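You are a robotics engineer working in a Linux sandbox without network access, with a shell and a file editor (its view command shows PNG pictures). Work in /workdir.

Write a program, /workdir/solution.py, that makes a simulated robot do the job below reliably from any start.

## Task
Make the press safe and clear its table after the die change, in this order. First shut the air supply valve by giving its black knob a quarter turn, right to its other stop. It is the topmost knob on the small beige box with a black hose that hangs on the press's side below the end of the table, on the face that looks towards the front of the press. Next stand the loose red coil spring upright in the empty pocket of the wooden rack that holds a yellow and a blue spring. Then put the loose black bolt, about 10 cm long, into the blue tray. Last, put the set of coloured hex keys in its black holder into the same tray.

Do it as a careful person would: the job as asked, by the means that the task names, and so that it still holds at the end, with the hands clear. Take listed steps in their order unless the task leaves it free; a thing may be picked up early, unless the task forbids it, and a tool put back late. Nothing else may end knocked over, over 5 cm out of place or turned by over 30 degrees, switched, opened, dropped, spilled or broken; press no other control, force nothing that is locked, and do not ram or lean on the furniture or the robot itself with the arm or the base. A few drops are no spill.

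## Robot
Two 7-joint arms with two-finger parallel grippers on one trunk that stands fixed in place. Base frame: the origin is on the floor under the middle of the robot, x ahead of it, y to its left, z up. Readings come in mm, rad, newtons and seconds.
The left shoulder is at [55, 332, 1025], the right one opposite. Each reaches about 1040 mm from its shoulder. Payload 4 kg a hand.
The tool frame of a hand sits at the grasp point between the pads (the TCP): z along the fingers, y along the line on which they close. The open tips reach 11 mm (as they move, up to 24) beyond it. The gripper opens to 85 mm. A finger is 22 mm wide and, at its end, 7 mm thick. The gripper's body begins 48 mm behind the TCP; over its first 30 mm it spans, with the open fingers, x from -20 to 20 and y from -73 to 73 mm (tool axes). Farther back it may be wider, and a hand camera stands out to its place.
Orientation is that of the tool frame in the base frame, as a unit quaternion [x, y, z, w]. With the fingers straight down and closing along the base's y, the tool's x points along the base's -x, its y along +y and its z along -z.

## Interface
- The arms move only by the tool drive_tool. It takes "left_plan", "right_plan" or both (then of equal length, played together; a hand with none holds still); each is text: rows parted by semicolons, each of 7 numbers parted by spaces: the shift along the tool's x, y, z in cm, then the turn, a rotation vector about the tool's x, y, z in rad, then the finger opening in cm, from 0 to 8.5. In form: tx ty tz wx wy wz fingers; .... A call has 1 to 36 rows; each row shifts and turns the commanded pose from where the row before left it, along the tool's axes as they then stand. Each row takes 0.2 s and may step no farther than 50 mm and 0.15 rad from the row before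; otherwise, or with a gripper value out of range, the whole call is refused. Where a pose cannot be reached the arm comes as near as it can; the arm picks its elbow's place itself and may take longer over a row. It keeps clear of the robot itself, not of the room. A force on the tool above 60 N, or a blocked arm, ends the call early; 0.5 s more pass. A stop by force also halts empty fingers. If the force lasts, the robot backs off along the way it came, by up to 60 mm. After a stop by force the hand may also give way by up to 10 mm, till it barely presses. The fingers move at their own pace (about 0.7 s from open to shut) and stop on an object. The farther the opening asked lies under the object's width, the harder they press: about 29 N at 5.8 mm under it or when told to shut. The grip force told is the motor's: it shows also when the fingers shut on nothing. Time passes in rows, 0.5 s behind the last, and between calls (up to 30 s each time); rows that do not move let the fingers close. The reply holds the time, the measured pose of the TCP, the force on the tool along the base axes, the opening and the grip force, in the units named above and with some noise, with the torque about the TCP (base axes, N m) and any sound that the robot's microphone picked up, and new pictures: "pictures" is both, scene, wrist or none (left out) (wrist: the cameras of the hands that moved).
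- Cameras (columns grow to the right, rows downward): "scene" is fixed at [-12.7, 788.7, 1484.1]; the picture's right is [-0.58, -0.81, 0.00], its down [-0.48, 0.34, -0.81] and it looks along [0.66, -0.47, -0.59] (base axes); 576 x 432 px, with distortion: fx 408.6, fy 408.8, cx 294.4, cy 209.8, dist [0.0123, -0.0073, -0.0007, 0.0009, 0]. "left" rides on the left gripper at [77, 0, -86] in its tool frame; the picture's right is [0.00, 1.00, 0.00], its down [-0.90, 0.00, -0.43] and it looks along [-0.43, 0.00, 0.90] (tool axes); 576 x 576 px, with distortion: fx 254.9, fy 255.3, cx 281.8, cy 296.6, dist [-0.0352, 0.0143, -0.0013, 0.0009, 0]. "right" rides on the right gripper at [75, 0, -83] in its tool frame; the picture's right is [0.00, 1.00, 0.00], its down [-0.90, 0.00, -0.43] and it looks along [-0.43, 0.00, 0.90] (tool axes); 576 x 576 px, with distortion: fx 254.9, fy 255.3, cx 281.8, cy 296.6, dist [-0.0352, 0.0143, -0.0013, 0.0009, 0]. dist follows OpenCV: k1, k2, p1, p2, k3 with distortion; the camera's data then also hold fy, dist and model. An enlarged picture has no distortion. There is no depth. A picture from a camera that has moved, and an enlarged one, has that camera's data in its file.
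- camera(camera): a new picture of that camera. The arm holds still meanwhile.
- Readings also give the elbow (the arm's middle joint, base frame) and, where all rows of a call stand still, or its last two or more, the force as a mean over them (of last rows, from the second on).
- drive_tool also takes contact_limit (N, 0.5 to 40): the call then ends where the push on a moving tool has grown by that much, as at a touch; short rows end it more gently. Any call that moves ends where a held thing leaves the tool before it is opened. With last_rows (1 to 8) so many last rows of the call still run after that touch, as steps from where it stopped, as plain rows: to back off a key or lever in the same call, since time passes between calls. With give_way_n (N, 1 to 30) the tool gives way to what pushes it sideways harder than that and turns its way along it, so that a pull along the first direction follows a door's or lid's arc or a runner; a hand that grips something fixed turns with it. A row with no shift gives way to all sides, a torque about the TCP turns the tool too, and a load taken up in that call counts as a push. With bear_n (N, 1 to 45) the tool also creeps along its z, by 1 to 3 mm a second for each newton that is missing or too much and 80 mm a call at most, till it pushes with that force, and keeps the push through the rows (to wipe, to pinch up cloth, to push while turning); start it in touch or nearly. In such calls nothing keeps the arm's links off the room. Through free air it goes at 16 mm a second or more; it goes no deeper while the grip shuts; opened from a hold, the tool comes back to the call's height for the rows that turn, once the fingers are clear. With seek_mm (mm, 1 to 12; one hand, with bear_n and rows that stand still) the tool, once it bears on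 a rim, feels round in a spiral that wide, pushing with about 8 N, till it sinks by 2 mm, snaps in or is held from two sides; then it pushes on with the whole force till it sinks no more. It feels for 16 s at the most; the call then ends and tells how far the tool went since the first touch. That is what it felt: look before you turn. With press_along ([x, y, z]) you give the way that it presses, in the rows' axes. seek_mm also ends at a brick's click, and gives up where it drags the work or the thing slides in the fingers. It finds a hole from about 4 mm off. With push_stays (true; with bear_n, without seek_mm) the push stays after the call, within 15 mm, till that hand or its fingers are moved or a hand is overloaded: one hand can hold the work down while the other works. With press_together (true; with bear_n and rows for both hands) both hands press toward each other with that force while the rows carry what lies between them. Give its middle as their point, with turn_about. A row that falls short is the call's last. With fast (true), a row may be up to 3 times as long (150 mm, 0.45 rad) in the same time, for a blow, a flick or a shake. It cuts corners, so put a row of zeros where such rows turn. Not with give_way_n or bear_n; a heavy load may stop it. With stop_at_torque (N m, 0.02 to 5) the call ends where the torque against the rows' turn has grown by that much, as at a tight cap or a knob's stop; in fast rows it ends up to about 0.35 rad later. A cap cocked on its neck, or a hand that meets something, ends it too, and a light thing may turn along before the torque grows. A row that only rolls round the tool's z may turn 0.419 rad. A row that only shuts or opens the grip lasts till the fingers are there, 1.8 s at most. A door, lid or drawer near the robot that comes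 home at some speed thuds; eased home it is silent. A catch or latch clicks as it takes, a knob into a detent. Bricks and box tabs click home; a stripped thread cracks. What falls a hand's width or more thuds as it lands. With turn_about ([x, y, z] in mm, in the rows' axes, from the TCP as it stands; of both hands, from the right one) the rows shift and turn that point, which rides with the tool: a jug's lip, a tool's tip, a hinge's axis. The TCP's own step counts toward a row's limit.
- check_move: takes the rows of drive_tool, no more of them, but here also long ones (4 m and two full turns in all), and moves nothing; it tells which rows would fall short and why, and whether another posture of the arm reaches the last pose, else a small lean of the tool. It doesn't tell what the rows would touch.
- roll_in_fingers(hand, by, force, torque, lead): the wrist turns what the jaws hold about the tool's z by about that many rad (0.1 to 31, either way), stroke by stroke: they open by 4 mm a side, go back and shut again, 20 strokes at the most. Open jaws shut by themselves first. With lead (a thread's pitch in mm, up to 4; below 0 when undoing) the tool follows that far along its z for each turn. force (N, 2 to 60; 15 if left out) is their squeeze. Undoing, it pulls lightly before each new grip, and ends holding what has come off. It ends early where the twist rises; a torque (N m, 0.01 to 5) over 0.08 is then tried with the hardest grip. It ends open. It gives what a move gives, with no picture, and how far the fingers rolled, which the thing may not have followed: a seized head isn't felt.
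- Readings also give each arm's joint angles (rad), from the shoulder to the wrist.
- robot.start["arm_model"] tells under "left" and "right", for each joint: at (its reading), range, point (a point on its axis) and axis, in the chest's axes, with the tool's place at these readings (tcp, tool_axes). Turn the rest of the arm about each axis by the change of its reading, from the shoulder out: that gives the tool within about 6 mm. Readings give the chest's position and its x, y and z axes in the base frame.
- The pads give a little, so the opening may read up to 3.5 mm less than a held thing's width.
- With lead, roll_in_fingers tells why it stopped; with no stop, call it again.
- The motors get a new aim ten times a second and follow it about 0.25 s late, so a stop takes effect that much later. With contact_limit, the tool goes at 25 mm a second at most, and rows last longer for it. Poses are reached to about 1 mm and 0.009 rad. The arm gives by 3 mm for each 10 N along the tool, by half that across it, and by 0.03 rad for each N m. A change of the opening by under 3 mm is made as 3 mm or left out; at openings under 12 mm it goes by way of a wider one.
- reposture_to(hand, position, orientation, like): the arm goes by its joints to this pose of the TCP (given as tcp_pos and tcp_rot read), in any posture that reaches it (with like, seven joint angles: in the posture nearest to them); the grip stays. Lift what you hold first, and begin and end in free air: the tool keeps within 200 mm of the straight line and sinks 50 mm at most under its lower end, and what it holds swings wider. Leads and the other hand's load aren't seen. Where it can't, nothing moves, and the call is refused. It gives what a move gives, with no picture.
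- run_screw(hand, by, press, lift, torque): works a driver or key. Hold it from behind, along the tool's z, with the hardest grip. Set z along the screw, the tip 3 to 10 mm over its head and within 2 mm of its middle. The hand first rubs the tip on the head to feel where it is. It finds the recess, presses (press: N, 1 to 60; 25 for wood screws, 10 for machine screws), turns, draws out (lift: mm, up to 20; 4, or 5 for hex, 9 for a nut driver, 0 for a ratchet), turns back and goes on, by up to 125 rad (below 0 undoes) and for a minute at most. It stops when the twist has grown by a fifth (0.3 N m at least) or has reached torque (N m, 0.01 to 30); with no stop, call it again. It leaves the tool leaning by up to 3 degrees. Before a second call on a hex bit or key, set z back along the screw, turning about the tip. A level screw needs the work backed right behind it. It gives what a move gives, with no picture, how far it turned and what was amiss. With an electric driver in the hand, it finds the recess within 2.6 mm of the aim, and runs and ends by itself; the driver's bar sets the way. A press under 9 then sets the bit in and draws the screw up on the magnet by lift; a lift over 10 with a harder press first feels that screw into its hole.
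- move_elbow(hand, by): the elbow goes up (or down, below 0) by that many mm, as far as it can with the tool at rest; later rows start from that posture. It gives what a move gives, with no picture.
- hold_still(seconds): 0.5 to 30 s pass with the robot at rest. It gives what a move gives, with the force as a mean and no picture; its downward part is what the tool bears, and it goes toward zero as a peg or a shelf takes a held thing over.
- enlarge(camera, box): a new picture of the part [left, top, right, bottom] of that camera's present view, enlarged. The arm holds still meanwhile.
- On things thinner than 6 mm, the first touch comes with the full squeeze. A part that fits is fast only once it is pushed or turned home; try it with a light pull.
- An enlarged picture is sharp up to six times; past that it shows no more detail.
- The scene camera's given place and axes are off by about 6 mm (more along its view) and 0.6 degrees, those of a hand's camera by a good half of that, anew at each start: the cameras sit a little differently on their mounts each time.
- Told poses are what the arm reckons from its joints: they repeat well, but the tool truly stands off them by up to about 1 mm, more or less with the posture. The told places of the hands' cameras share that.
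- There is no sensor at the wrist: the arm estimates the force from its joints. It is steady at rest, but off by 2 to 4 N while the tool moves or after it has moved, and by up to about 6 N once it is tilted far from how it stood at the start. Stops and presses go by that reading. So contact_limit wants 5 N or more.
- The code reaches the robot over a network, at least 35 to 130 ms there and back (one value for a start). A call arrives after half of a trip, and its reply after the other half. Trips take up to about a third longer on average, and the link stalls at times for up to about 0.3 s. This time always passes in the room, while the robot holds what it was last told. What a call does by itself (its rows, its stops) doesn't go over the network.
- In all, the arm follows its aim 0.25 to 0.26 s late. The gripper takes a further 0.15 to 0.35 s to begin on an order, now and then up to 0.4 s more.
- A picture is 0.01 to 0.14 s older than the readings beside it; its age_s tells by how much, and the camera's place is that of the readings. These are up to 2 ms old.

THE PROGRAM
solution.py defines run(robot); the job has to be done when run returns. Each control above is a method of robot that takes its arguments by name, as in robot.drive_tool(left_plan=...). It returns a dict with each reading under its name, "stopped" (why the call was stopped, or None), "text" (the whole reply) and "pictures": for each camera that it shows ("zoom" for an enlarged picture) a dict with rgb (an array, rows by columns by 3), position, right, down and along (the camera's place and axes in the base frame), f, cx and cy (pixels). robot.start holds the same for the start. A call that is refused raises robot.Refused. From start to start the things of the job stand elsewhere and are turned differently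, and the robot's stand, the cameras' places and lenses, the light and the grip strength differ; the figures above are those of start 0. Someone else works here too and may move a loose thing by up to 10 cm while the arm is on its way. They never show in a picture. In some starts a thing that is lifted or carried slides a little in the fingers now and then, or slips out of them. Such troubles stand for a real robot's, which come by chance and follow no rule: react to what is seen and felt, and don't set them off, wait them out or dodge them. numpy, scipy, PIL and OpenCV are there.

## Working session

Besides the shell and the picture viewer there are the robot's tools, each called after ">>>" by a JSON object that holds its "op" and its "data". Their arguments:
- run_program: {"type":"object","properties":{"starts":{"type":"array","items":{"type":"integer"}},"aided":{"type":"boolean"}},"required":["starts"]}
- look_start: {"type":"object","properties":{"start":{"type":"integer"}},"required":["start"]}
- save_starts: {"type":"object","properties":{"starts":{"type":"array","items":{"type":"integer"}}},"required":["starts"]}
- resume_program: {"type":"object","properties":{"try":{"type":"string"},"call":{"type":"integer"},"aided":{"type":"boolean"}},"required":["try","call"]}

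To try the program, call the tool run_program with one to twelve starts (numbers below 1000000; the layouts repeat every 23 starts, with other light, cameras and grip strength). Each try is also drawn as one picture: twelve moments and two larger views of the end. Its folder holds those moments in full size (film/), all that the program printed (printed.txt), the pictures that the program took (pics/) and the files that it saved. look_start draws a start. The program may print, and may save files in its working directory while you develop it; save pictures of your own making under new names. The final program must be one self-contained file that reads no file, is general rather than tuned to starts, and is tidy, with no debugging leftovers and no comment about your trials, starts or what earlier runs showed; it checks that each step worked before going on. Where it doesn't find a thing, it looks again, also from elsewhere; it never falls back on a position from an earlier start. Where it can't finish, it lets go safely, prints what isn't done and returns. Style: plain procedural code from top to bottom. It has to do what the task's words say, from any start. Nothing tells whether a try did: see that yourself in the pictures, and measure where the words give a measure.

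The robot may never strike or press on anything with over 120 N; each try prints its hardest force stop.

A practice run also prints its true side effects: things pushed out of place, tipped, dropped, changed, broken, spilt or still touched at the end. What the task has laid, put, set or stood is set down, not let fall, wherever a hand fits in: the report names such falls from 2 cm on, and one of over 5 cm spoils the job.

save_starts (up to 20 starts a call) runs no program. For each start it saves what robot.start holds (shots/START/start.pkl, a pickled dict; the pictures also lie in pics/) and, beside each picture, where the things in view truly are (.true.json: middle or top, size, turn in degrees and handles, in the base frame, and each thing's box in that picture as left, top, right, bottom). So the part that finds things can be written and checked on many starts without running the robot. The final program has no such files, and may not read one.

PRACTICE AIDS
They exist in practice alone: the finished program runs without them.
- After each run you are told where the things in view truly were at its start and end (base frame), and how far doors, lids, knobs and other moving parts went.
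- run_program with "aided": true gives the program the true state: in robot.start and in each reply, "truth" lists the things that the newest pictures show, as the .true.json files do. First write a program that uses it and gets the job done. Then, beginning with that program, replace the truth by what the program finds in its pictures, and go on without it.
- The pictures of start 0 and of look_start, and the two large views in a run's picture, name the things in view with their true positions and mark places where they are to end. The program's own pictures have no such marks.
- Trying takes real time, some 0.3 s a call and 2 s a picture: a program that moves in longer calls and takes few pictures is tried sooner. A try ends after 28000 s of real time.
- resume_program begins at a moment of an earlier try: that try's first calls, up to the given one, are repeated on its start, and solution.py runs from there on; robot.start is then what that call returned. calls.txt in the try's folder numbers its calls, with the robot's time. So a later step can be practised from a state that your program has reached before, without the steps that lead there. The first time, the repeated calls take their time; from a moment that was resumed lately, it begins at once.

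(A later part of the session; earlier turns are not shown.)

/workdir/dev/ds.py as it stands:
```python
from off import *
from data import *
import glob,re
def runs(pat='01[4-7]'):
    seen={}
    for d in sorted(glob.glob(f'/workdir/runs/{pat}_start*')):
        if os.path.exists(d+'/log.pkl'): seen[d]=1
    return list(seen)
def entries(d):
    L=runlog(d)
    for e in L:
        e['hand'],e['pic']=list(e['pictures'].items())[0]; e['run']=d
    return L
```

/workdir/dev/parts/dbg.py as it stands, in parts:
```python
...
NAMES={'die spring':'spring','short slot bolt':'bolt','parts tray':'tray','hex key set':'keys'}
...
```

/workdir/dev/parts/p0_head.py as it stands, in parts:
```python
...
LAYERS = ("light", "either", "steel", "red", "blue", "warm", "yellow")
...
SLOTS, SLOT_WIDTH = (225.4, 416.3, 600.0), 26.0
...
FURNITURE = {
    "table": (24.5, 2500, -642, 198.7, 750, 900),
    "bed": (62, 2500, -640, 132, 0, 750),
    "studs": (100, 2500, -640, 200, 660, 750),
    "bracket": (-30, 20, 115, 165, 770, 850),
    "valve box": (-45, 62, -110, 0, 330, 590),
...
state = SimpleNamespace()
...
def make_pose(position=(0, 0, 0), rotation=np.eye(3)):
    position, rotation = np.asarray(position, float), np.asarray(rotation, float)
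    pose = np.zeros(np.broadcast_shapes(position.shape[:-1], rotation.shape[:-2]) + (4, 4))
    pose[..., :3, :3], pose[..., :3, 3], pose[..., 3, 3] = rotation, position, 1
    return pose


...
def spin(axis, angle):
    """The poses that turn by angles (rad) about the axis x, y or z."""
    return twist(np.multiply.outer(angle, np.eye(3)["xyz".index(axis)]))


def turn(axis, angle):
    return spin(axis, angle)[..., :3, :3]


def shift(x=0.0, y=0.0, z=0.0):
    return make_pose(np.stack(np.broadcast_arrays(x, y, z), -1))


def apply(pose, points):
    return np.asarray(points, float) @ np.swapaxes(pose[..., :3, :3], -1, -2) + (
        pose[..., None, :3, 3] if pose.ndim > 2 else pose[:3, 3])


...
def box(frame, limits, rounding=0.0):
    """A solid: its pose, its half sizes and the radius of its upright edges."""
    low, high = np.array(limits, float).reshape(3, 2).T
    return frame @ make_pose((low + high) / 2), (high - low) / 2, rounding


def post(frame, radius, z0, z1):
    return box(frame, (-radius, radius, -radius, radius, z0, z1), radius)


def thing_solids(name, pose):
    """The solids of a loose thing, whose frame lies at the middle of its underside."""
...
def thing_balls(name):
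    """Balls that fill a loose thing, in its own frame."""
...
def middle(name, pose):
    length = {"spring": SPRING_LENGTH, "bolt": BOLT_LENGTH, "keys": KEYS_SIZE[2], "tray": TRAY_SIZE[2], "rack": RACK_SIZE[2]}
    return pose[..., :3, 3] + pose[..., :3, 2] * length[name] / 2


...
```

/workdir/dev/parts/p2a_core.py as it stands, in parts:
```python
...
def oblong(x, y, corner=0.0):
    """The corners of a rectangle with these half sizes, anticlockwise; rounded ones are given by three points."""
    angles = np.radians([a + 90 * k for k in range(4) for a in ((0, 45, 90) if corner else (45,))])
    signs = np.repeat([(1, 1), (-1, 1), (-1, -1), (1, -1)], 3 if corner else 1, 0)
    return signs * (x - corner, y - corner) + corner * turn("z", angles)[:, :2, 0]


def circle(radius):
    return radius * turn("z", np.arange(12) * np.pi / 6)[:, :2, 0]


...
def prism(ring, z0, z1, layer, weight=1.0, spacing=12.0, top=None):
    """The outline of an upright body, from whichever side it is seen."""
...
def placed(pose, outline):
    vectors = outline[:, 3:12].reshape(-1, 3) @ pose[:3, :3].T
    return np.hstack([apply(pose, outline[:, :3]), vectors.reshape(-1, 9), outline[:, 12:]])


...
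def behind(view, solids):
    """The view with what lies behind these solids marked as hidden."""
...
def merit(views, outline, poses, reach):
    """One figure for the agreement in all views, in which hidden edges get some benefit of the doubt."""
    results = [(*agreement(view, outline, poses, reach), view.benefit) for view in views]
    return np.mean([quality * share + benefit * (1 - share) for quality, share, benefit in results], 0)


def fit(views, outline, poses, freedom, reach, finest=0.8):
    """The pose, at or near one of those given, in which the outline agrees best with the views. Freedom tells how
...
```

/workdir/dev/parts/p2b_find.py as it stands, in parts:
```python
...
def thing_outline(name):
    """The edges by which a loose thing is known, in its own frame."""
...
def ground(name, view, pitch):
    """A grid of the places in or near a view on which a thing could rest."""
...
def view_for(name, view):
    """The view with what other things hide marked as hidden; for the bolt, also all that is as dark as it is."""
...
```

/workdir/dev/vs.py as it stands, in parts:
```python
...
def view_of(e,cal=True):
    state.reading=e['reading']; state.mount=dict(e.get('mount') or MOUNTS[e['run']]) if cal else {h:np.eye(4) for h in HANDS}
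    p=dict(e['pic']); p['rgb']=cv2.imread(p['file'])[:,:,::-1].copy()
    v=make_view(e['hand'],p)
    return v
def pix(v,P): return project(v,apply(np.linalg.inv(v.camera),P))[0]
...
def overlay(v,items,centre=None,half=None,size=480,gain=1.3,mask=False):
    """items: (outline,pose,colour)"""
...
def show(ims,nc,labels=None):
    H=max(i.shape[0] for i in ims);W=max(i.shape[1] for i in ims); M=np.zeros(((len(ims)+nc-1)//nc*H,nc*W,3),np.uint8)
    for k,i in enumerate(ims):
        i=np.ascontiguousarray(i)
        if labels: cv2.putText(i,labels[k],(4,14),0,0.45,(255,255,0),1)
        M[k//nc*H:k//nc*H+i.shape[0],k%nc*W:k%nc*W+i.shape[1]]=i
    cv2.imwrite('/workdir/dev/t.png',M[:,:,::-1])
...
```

View /workdir/dev/t.png

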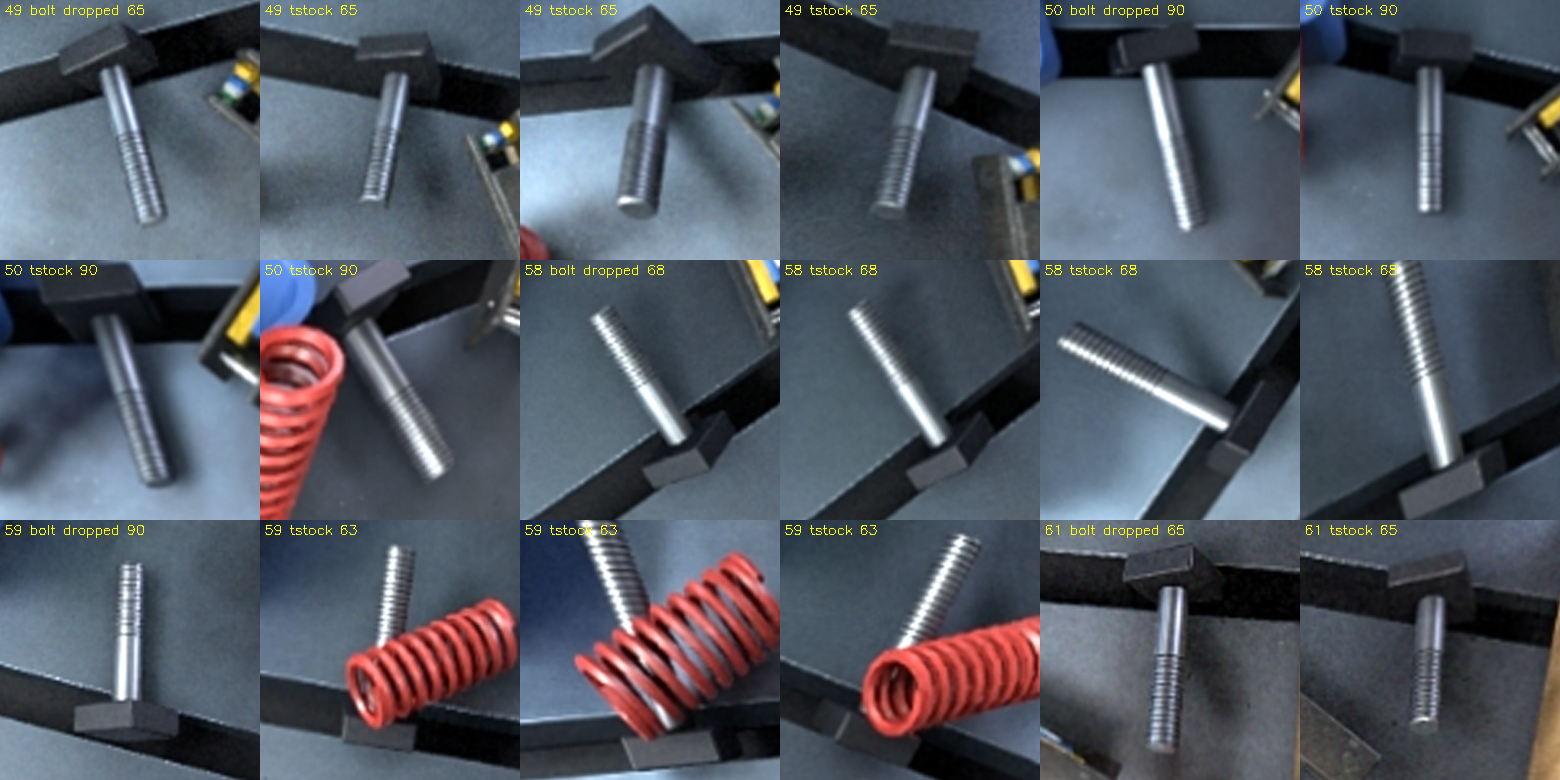

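```bash
cd /workdir/dev; cat > f7.py <<'E'
from vs import *
import sys
def lying_bolt(ws=1,wr=.6,wh=.4,r=3):
    return np.vstack([prism(circle(r),19,98,'light',ws,7),prism(circle(8),19,100,'steel',-wr,7),prism(circle(21),0,17,'steel',-wh,8)])
RB=[shift(-50,0,23.5)@spin('y',np.pi/2+.16),shift(z=8)@spin('y',np.pi/2)@shift(z=-50),shift(z=17)@spin('y',np.radians(65))@shift(z=-50)]
def kr(a,z): return shift(z=z)@spin('x',np.radians(a))@shift(z=-14)
RK=[kr(180,14),kr(90,18),kr(146,9)]
def gsearch(name,v,o,rest,lever,pitch,near=None,rad=130):
    yaws=np.linspace(0,2*np.pi,int(2*np.pi*lever/pitch)+1,endpoint=False); P=ground(name,v,pitch)
    if near is not None: P=P[np.linalg.norm(P[:,:2]-near[:2],axis=1)<rad]
    fr=make_pose(P[:,None],turn('z',yaws)).reshape(-1,4,4); o=placed(rest,o)
    f=fit([v],o,fr,(1,1,0,0,0,1/lever),.55*pitch,1.0); return float(merit([v],o,f,1.5)),f@rest
def cases(name):
    for d in runs('022')+['/workdir/runs/021_start28']:
        for e in entries(d):
            if not(e['tag'] in('tstock',name+' dropped',name+' tclose') or d.endswith('28') and e['call'] in(130,133,135,140)): continue
            t=[t for t in e['truth'] if NAMES.get(t['name'])==name]
            if not t or t[0].get('tilt',0)<8: continue
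            v=view_of(e); state.press=e['press']; state.things={k:p for k,p in e['things'].items() if k in('rack','tray')}
            for u in e['truth']:
                n=NAMES.get(u['name'])
                if n in('keys','bolt','spring') and n!=name and n not in state.things and u['centre'][2]<956:
                    if u.get('tilt',0)<40 or n=='keys': state.things[n]=make_pose((*u['centre'][:2],900),turn('z',np.radians(u['yaw'])))
            yield d,e,t[0],v
if __name__=='__main__':
  name=sys.argv[1]
  for d,e,t,v in cases(name):
    c=np.array(t['centre']); v=view_for('bolt' if 0 else 'keys',v) if name=='keys' else behind(v,sum([thing_solids(k,p) for k,p in state.things.items()],[]))
    o=lying_bolt() if name=='bolt' else thing_outline('keys'); R=RB if name=='bolt' else RK
    out=[gsearch(name,v,o,r,40,8,c,40) for r in R]; s,p=max(out,key=lambda x:x[0])
    v.clear=v.clear.copy(); px=pix(v,c); rr=55*255/np.linalg.norm(c-v.camera[:3,3]); cv2.circle(v.clear,tuple(px.astype(int)),int(rr),0,-1)
    fs,fp=gsearch(name,v,o,R[1],40,8)
    print(d[-2:],e['tag'][-7:],t['tilt'],[round(x[0],2) for x in out],(middle(name,p)-c).round(),'false',round(fs,2),apply(np.linalg.inv(state.press),middle(name,fp))[:2].round(),flush=True)
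E
python f7.py bolt > o1.txt & python f7.py keys > o2.txt; wait; cat o1.txt o2.txt
```

```text
49 dropped 65 [0.34, 0.38, 0.41] [31. -9.  0.] false 0.35 [399. 134.]
49 tstock 65 [0.26, 0.26, 0.31] [30. -9.  0.] false 0.4 [239. 169.]
49 tstock 65 [0.48, 0.46, 0.53] [ 4. -3.  0.] false 0.33 [ 187. -195.]
49 tstock 65 [0.33, 0.21, 0.31] [26. 23. -1.] false 0.43 [ 403. -148.]
49  tclose 65 [0.3, 0.28, 0.3] [ 23. -24.  -1.] false 0.36 [239. 108.]
50 dropped 90 [0.41, 0.37, 0.27] [5. 6. 8.] false 0.4 [ 532. -543.]
50 tstock 90 [0.29, 0.3, 0.2] [33.  6.  0.] false 0.41 [374. 139.]
50 tstock 90 [0.33, 0.5, 0.52] [13. -6.  9.] false 0.36 [ 183. -354.]
50 tstock 90 [0.46, 0.3, 0.45] [11. 10.  8.] false 0.32 [277.   7.]
50  tclose 90 [0.18, 0.3, 0.19] [31.  7.  0.] false 0.23 [ 265. -272.]
58 dropped 68 [0.19, 0.23, 0.28] [-24. -31.   1.] false 0.4 [ 414. -509.]
58 tstock 68 [0.21, 0.24, 0.29] [-20. -35.   1.] false 0.34 [ 108. -150.]
58 tstock 68 [0.41, 0.44, 0.43] [ 0. 10. -8.] false 0.24 [ 135. -155.]
58 tstock 68 [0.52, 0.51, 0.48] [14. 10. -0.] false 0.31 [220.   2.]
58  tclose 68 [0.19, 0.2, 0.22] [-27. -29.   1.] false 0.27 [ 136. -165.]
59 dropped 90 [0.2, 0.18, 0.31] [-47.   6.   9.] false 0.27 [ 381. -145.]
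59 tstock 63 [0.4, 0.4, 0.45] [ 3.  5. -1.] false 0.4 [ 407. -324.]
59 tstock 63 [0.41, 0.4, 0.48] [-6. -0. -1.] false 0.12 [  20. -400.]
59 tstock 63 [0.28, 0.38, 0.41] [-23. -25.  -1.] false 0.28 [ 228. -118.]
59  tclose 63 [0.36, 0.38, 0.41] [-17. -19.  -1.] false 0.28 [230. 175.]
61 dropped 65 [0.31, 0.31, 0.35] [ 28. -11.   0.] false 0.32 [ 227. -404.]
61 tstock 65 [0.3, 0.34, 0.26] [25. -3. -9.] false 0.4 [382.  59.]
61 tstock 65 [0.4, 0.45, 0.41] [-15.   2.  -9.] false 0.34 [137. -88.]
61 tstock 65 [0.37, 0.36, 0.29] [-3.  2. -1.] false 0.43 [  20. -110.]
61  tclose 65 [0.21, 0.28, 0.2] [26. 13. -9.] false 0.28 [128. -60.]
49 dropped 180 [0.42, 0.42, 0.42] [18.  4.  4.] false 0.49 [228.  17.]
49 tstock 180 [0.47, 0.55, 0.46] [-2.  6.  4.] false 0.55 [227. 108.]
49 tstock 180 [0.45, 0.63, 0.49] [-0.  2.  4.] false 0.77 [  10. -313.]
49 tstock 180 [0.39, 0.34, 0.5] [27. 19. -5.] false 0.66 [226.  68.]
49  tclose 180 [0.45, 0.58, 0.41] [-3.  3.  4.] false 0.41 [225. -32.]
61 dropped 90 [0.33, 0.36, 0.4] [-0. -3. -9.] false 0.43 [228.  -9.]
61 tstock 90 [0.61, 0.58, 0.49] [-23.  30.  -4.] false 0.46 [ 228. -208.]
61 tstock 90 [0.46, 0.39, 0.36] [-23.  28.  -4.] false 0.74 [  11. -313.]
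61 tstock 90 [0.35, 0.4, 0.55] [-12.  40.  -9.] false 0.46 [ 15. 137.]
61  tclose 90 [0.52, 0.53, 0.5] [-4. -1.  0.] false 0.48 [128. -84.]
28 ys left 146 [0.58, 0.62, 0.57] [ 12. -10.   9.] false 0.41 [ 272. -651.]
28 stock 146 [0.41, 0.39, 0.43] [ 1. -0.  0.] false 0.37 [219.  55.]
28 stock 146 [0.48, 0.61, 0.5] [-2. -8.  9.] false 0.37 [ 388. -100.]
28 stock 146 [0.43, 0.41, 0.48] [1. 3. 0.] false 0.47 [227. -83.]
```

```bash
cd /workdir/dev; cat > f8.py <<'E'
from f7 import *
ns['LAYERS']=LAYERS=LAYERS+('rough',)
def tumbled_view(name,view,pad=3):
    others=[s for k,p in state.things.items() if k!=name for s in thing_solids(k,p)]
    others+=[box(state.press,FURNITURE[p]) for p in ('clamp','step block','slot nut')]
    others+=[box(state.press,(x-14,x+14,-642,199,860,897)) for x in SLOTS]
    blank=SimpleNamespace(**{**vars(view),'clear':np.full_like(view.clear,1e5)})
    plain=(behind(blank,[(p,h+pad,0) for p,h,_ in others]).clear==1e5)&(behind(blank,[box(state.press,(30,640,-636,193,899,900))]).clear<1e5)&(view.clear>0)
    plain=ndimage.minimum_filter(plain,5)
    L=view.layers[0]; g=np.hypot(*np.gradient(L)); floor=np.median(g[plain]) if plain.any() else 1
    rough=cv2.GaussianBlur(np.clip((g-2.5*floor)/.06,0,1).astype(np.float32)*plain,(0,0),1.0)
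    return SimpleNamespace(**{**vars(view),'clear':plain*np.float32(1e5),'layers':np.concatenate([view.layers,rough[None]])})
def ob():
    return np.vstack([prism(circle(9.5),19,101,'rough',1,7),prism(circle(8),19,100,'either',.5,7),prism(circle(21),0,17,'steel',-.3,8)])
def ok():
    return np.vstack([prism(oblong(54,20),-2,30,'rough',1,9),prism(oblong(52,18),0,28,'steel',-1,9)])
if __name__=='__main__':
  name=sys.argv[1]; ims=[]
  for d,e,t,v in cases(name):
    c=np.array(t['centre']); v=tumbled_view(name,v)
    o=ob() if name=='bolt' else ok(); R=RB if name=='bolt' else RK
    out=[gsearch(name,v,o,r,40,8,c,40) for r in R]; s,p=max(out,key=lambda x:x[0])
    v.rgb=np.clip(v.rgb*.9+v.layers[-1][...,None]*(120,0,0)+(v.clear<1)[...,None]*(0,0,60),0,255).astype(np.uint8)
    ims.append(overlay(v,[(o[o[:,12]!=7],p,(0,255,0))],c,70,260))
    v.clear=v.clear.copy(); px=pix(v,c); rr=55*255/np.linalg.norm(c-v.camera[:3,3]); cv2.circle(v.clear,tuple(px.astype(int)),int(rr),0,-1)
    fs,fp=gsearch(name,v,o,R[1],40,8)
    print(d[-2:],e['tag'][-7:],t['tilt'],[round(x[0],2) for x in out],(middle(name,p)-c).round(),'false',round(fs,2),apply(np.linalg.inv(state.press),middle(name,fp))[:2].round(),flush=True)
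  show(ims[:24],6); import shutil; shutil.copy('t.png',f't_{name}.png')
E
python f8.py bolt > o1.txt & python f8.py keys > o2.txt; wait; cat o1.txt o2.txt
```

```text
49 dropped 65 [0.49, 0.5, 0.5] [-21.  -0.  -9.] false 0.34 [ 631. -510.]
49 tstock 65 [0.39, 0.41, 0.38] [ 8.  1. -9.] false 0.24 [239. -90.]
49 tstock 65 [0.3, 0.29, 0.31] [-26.   9.   0.] false 0.31 [ 153. -240.]
49 tstock 65 [0.37, 0.4, 0.41] [0. 1. 0.] false 0.27 [237. -89.]
49  tclose 65 [0.32, 0.34, 0.36] [2. 1. 0.] false 0.26 [237. -90.]
50 dropped 90 [0.47, 0.49, 0.41] [-8. -1.  0.] false 0.31 [106.  62.]
50 tstock 90 [0.42, 0.42, 0.42] [-20.  -5.   8.] false 0.27 [ 628. -442.]
50 tstock 90 [0.35, 0.33, 0.35] [-29. -26.   9.] false 0.37 [295. -56.]
50 tstock 90 [0.44, 0.44, 0.43] [-19.  -6.   0.] false 0.22 [166. -88.]
50  tclose 90 [0.42, 0.4, 0.4] [-21.  -4.   8.] false 0.26 [236. -65.]
58 dropped 68 [0.55, 0.52, 0.55] [ 5.  5. -0.] false 0.38 [ 79. 132.]
58 tstock 68 [0.58, 0.57, 0.59] [21. 20.  1.] false 0.37 [ 135. -138.]
58 tstock 68 [0.61, 0.58, 0.56] [10. 10. -0.] false 0.43 [ 116. -152.]
58 tstock 68 [0.55, 0.53, 0.51] [10.  6. -0.] false 0.38 [ 116. -160.]
58  tclose 68 [0.61, 0.6, 0.61] [23. 20.  1.] false 0.39 [ 134. -155.]
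59 dropped 90 [0.5, 0.51, 0.54] [21.  7.  9.] false 0.34 [  47. -158.]
59 tstock 63 [0.55, 0.5, 0.53] [11.  2. -2.] false 0.3 [ 297. -107.]
59 tstock 63 [0.51, 0.49, 0.53] [42. 12. -1.] false 0.31 [298. -54.]
59 tstock 63 [0.51, 0.53, 0.48] [ 17.  -1. -10.] false 0.31 [ 293. -113.]
59  tclose 63 [0.53, 0.54, 0.53] [ 17.   2. -10.] false 0.31 [ 299. -107.]
61 dropped 65 [0.49, 0.5, 0.52] [-39.  -1.   0.] false 0.25 [477.  77.]
61 tstock 65 [0.38, 0.38, 0.4] [-1. -0.  0.] false 0.44 [126. -86.]
61 tstock 65 [0.29, 0.28, 0.29] [-26.  -4.   0.] false 0.47 [126. -65.]
61 tstock 65 [0.3, 0.31, 0.32] [-17.  -5.   0.] false 0.43 [126. -76.]
61  tclose 65 [0.28, 0.28, 0.32] [-11.  -1.   0.] false 0.52 [117. -79.]
49 dropped 180 [0.39, 0.34, 0.36] [ 0. -3.  0.] false 0.28 [269. -68.]
49 tstock 180 [0.36, 0.38, 0.37] [-1. -9.  4.] false 0.27 [159. -89.]
49 tstock 180 [0.34, 0.4, 0.46] [-2. -7. -5.] false 0.27 [ 163. -220.]
49 tstock 180 [0.28, 0.31, 0.33] [ 1.  0. -5.] false 0.28 [ 147. -171.]
49  tclose 180 [0.41, 0.33, 0.35] [-2. -7.  0.] false 0.24 [ 147. -181.]
61 dropped 90 [0.35, 0.4, 0.44] [ 3. -4. -9.] false 0.35 [ 137. -544.]
61 tstock 90 [0.56, 0.41, 0.45] [-17.  38.  -4.] false 0.4 [127. -81.]
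61 tstock 90 [0.6, 0.37, 0.37] [-18.  35.  -4.] false 0.4 [126. -87.]
61 tstock 90 [0.47, 0.42, 0.48] [-10.  45.  -9.] false 0.38 [130. -81.]
61  tclose 90 [0.48, 0.45, 0.55] [-15.  32.  -9.] false 0.46 [128. -84.]
28 ys left 146 [0.35, 0.35, 0.53] [1. 2. 0.] false 0.33 [ 138. -124.]
28 stock 146 [0.27, 0.26, 0.27] [-13.   9.   5.] false 0.22 [ 123. -344.]
28 stock 146 [0.32, 0.32, 0.32] [-3. -2.  0.] false 0.37 [116.  37.]
28 stock 146 [0.26, 0.27, 0.34] [-1.  7.  0.] false 0.37 [ 78. 126.]
```

View /workdir/dev/t_bolt.png

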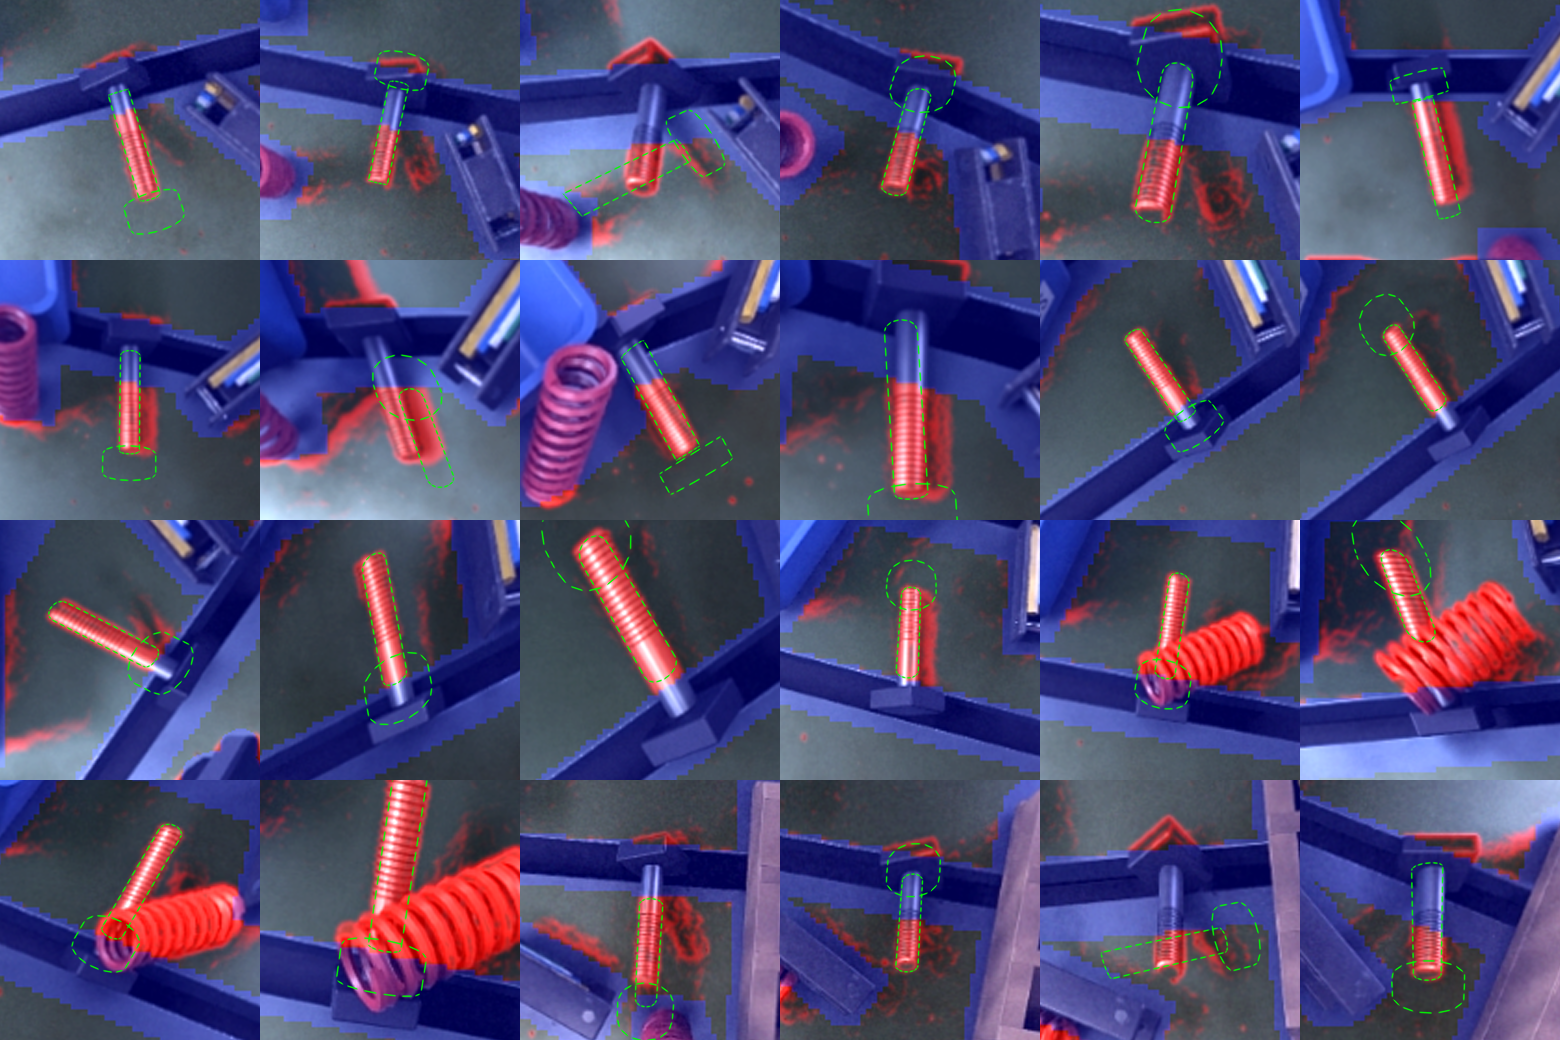

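```bash
cd /workdir/dev; python - <<'E'
s=open('f8.py').read()
s=s.replace("(x-14,x+14,-642,199,860,897)","(x-12,x+12,-642,199,899,900)").replace("/.06","/.12")
s=s.replace("def ob():","""def gsearch(name,v,o,rest,lever,pitch,near=None,rad=130):
    yaws=np.linspace(0,2*np.pi,int(2*np.pi*lever/pitch)+1,endpoint=False); P=ground(name,v,pitch)
    if near is not None: P=P[np.linalg.norm(P[:,:2]-near[:2],axis=1)<rad]
    fr=make_pose(P[:,None],turn('z',yaws)).reshape(-1,4,4); o=placed(rest,o)
    b=thing_balls(name); c=apply(rest,b[:,:3]); sunk=c[c[:,2]<b[:,3]-4]
    if len(sunk):
        x=apply(np.linalg.inv(state.press)@fr,sunk)[...,0]; fr=fr[np.abs(x[...,None]-SLOTS).min(-1).max(-1)<10]
    if not len(fr): return 0,rest
    f=fit([v],o,fr,(1,1,0,0,0,1/lever),.55*pitch,1.0); return float(merit([v],o,f,1.5)),f@rest
def ob():""")
s=s.replace("prism(circle(21),0,17,'steel',-.3,8)","prism(oblong(21,21),0,17,'steel',-.6,8)")
s=s.replace("fs,fp=gsearch(name,v,o,R[1],40,8)","F=[gsearch(name,v,o,r,40,8) for r in R]; fs,fp=max(F,key=lambda x:x[0])").replace("round(fs,2)","[round(x[0],2) for x in F]")
open('f8.py','w').write(s)
s=open('f7.py').read()
s=s.replace("""            yield""","""                    else: state.things[n]=make_pose(u['centre'])@shift(z=-45); state.things[n+'2']=None
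            state.lump=[post(state.things.pop(n[:-1])@shift(z=45),52,-20,22) for n in list(state.things) if n.endswith('2') and state.things.pop(n) is None]
            yield""")
open('f7.py','w').write(s)
s=open('f8.py').read()
s=s.replace("    blank=","    others+=state.lump\n    blank=")
open('f8.py','w').write(s)
E
python f8.py bolt > o1.txt & python f8.py keys > o2.txt; wait; cat o1.txt o2.txt
```

```text
49 dropped 65 [0.49, 0.48, 0.49] [ 0.  0. -1.] false [0.28, 0.27, 0.27] [119. 101.]
49 tstock 65 [0.39, 0.42, 0.43] [2. 1. 0.] false [0.24, 0.24, 0.24] [ 556. -451.]
49 tstock 65 [0.38, 0.34, 0.41] [1. 2. 0.] false [0.24, 0.26, 0.25] [ 189. -217.]
49 tstock 65 [0.39, 0.41, 0.45] [0. 1. 0.] false [0.25, 0.23, 0.19] [ 532. -187.]
49  tclose 65 [0.35, 0.35, 0.39] [2. 2. 0.] false [0.2, 0.2, 0.22] [ 386. -330.]
50 dropped 90 [0.47, 0.51, 0.47] [1. 1. 0.] false [0.2, 0.31, 0.27] [173.  60.]
50 tstock 90 [0.48, 0.52, 0.48] [1. 0. 0.] false [0.24, 0.16, 0.2] [ 489. -489.]
50 tstock 90 [0.32, 0.42, 0.33] [2. 2. 0.] false [0.32, 0.29, 0.27] [342. -23.]
50 tstock 90 [0.44, 0.45, 0.41] [ 2. -2.  0.] false [0.19, 0.21, 0.21] [188. -92.]
50  tclose 90 [0.44, 0.5, 0.41] [ 1. -0.  0.] false [0.22, 0.22, 0.22] [ 385. -295.]
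58 dropped 68 [0.5, 0.52, 0.48] [ 4.  4. -8.] false [0.35, 0.23, 0.19] [ 68. 115.]
58 tstock 68 [0.52, 0.52, 0.49] [ 5.  4. -8.] false [0.17, 0.25, 0.2] [ 199. -559.]
58 tstock 68 [0.54, 0.53, 0.5] [ 9.  9. -0.] false [0.36, 0.25, 0.24] [106.  57.]
58 tstock 68 [0.45, 0.46, 0.4] [12.  3. -8.] false [0.25, 0.22, 0.21] [ 259. -219.]
58  tclose 68 [0.54, 0.54, 0.51] [ 7.  6. -0.] false [0.23, 0.22, 0.22] [ 55. 159.]
59 dropped 90 [0.55, 0.56, 0.52] [3. 2. 0.] false [0.34, 0.18, 0.16] [75. 39.]
59 tstock 63 [0.16, 0.13, 0.13] [19. 14. -2.] false [0.22, 0.24, 0.17] [ 558. -481.]
59 tstock 63 [0.18, 0.12, 0.13] [ 8. 38. -2.] false [0.18, 0.2, 0.16] [ 374. -197.]
59 tstock 63 [0.15, 0.13, 0.12] [32. 25. -2.] false [0.19, 0.21, 0.22] [ 575. -164.]
59  tclose 63 [0.17, 0.14, 0.13] [37. 13. -2.] false [0.18, 0.17, 0.16] [279.   5.]
61 dropped 65 [0.47, 0.48, 0.46] [-4. -0. -9.] false [0.23, 0.25, 0.19] [ 547. -494.]
61 tstock 65 [0.39, 0.39, 0.41] [-0.  1.  0.] false [0.25, 0.27, 0.16] [ 548. -472.]
61 tstock 65 [0.33, 0.29, 0.35] [-1.  1.  0.] false [0.2, 0.16, 0.19] [317. -98.]
61 tstock 65 [0.33, 0.36, 0.37] [-1.  2.  0.] false [0.32, 0.25, 0.22] [ 243. -201.]
61  tclose 65 [0.35, 0.33, 0.34] [12. -2. -1.] false [0.19, 0.16, 0.2] [ 196. -210.]
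49 dropped 180 [0.41, 0.35, 0] [ 0. -2.  0.] false [0.26, 0.26, 0.18] [295. -65.]
49 tstock 180 [0.35, 0.36, 0] [-1. -9.  4.] false [0.22, 0.22, 0.16] [ 572. -474.]
49 tstock 180 [0.39, 0.31, 0] [ 1. -8.  0.] false [0.24, 0.25, 0.12] [ 163. -219.]
49 tstock 180 [0.24, 0.25, 0] [ 0. 10.  4.] false [0.22, 0.22, 0.18] [ 566. -140.]
49  tclose 180 [0.39, 0.32, 0] [-2. -7.  0.] false [0.22, 0.21, 0.14] [ 154. -242.]
61 dropped 90 [0.34, 0.39, 0] [-4. -1.  0.] false [0.36, 0.35, 0.18] [ 161. -519.]
61 tstock 90 [0.22, 0.23, 0] [ 1. -2.  0.] false [0.24, 0.24, 0.15] [ 551. -488.]
61 tstock 90 [0.24, 0.25, 0] [-2. -1.  0.] false [0.22, 0.24, 0.17] [ 142. -129.]
61 tstock 90 [0.18, 0.18, 0] [-13.  25.   0.] false [0.23, 0.23, 0.14] [ 575. -179.]
61  tclose 90 [0.23, 0.23, 0] [-0. -3.  0.] false [0.19, 0.18, 0.16] [ 140. -128.]
28 ys left 146 [0.48, 0.37, 0.53] [0. 2. 0.] false [0.33, 0.33, 0.22] [ 135. -129.]
28 stock 146 [0.33, 0.27, 0.33] [-3.  1.  0.] false [0.22, 0.21, 0.21] [ 157. -354.]
28 stock 146 [0.37, 0.42, 0.39] [-2. -9.  9.] false [0.37, 0.37, 0.19] [116.  37.]
28 stock 146 [0.33, 0.28, 0.43] [1. 4. 0.] false [0.35, 0.36, 0.22] [ 78. 126.]
```

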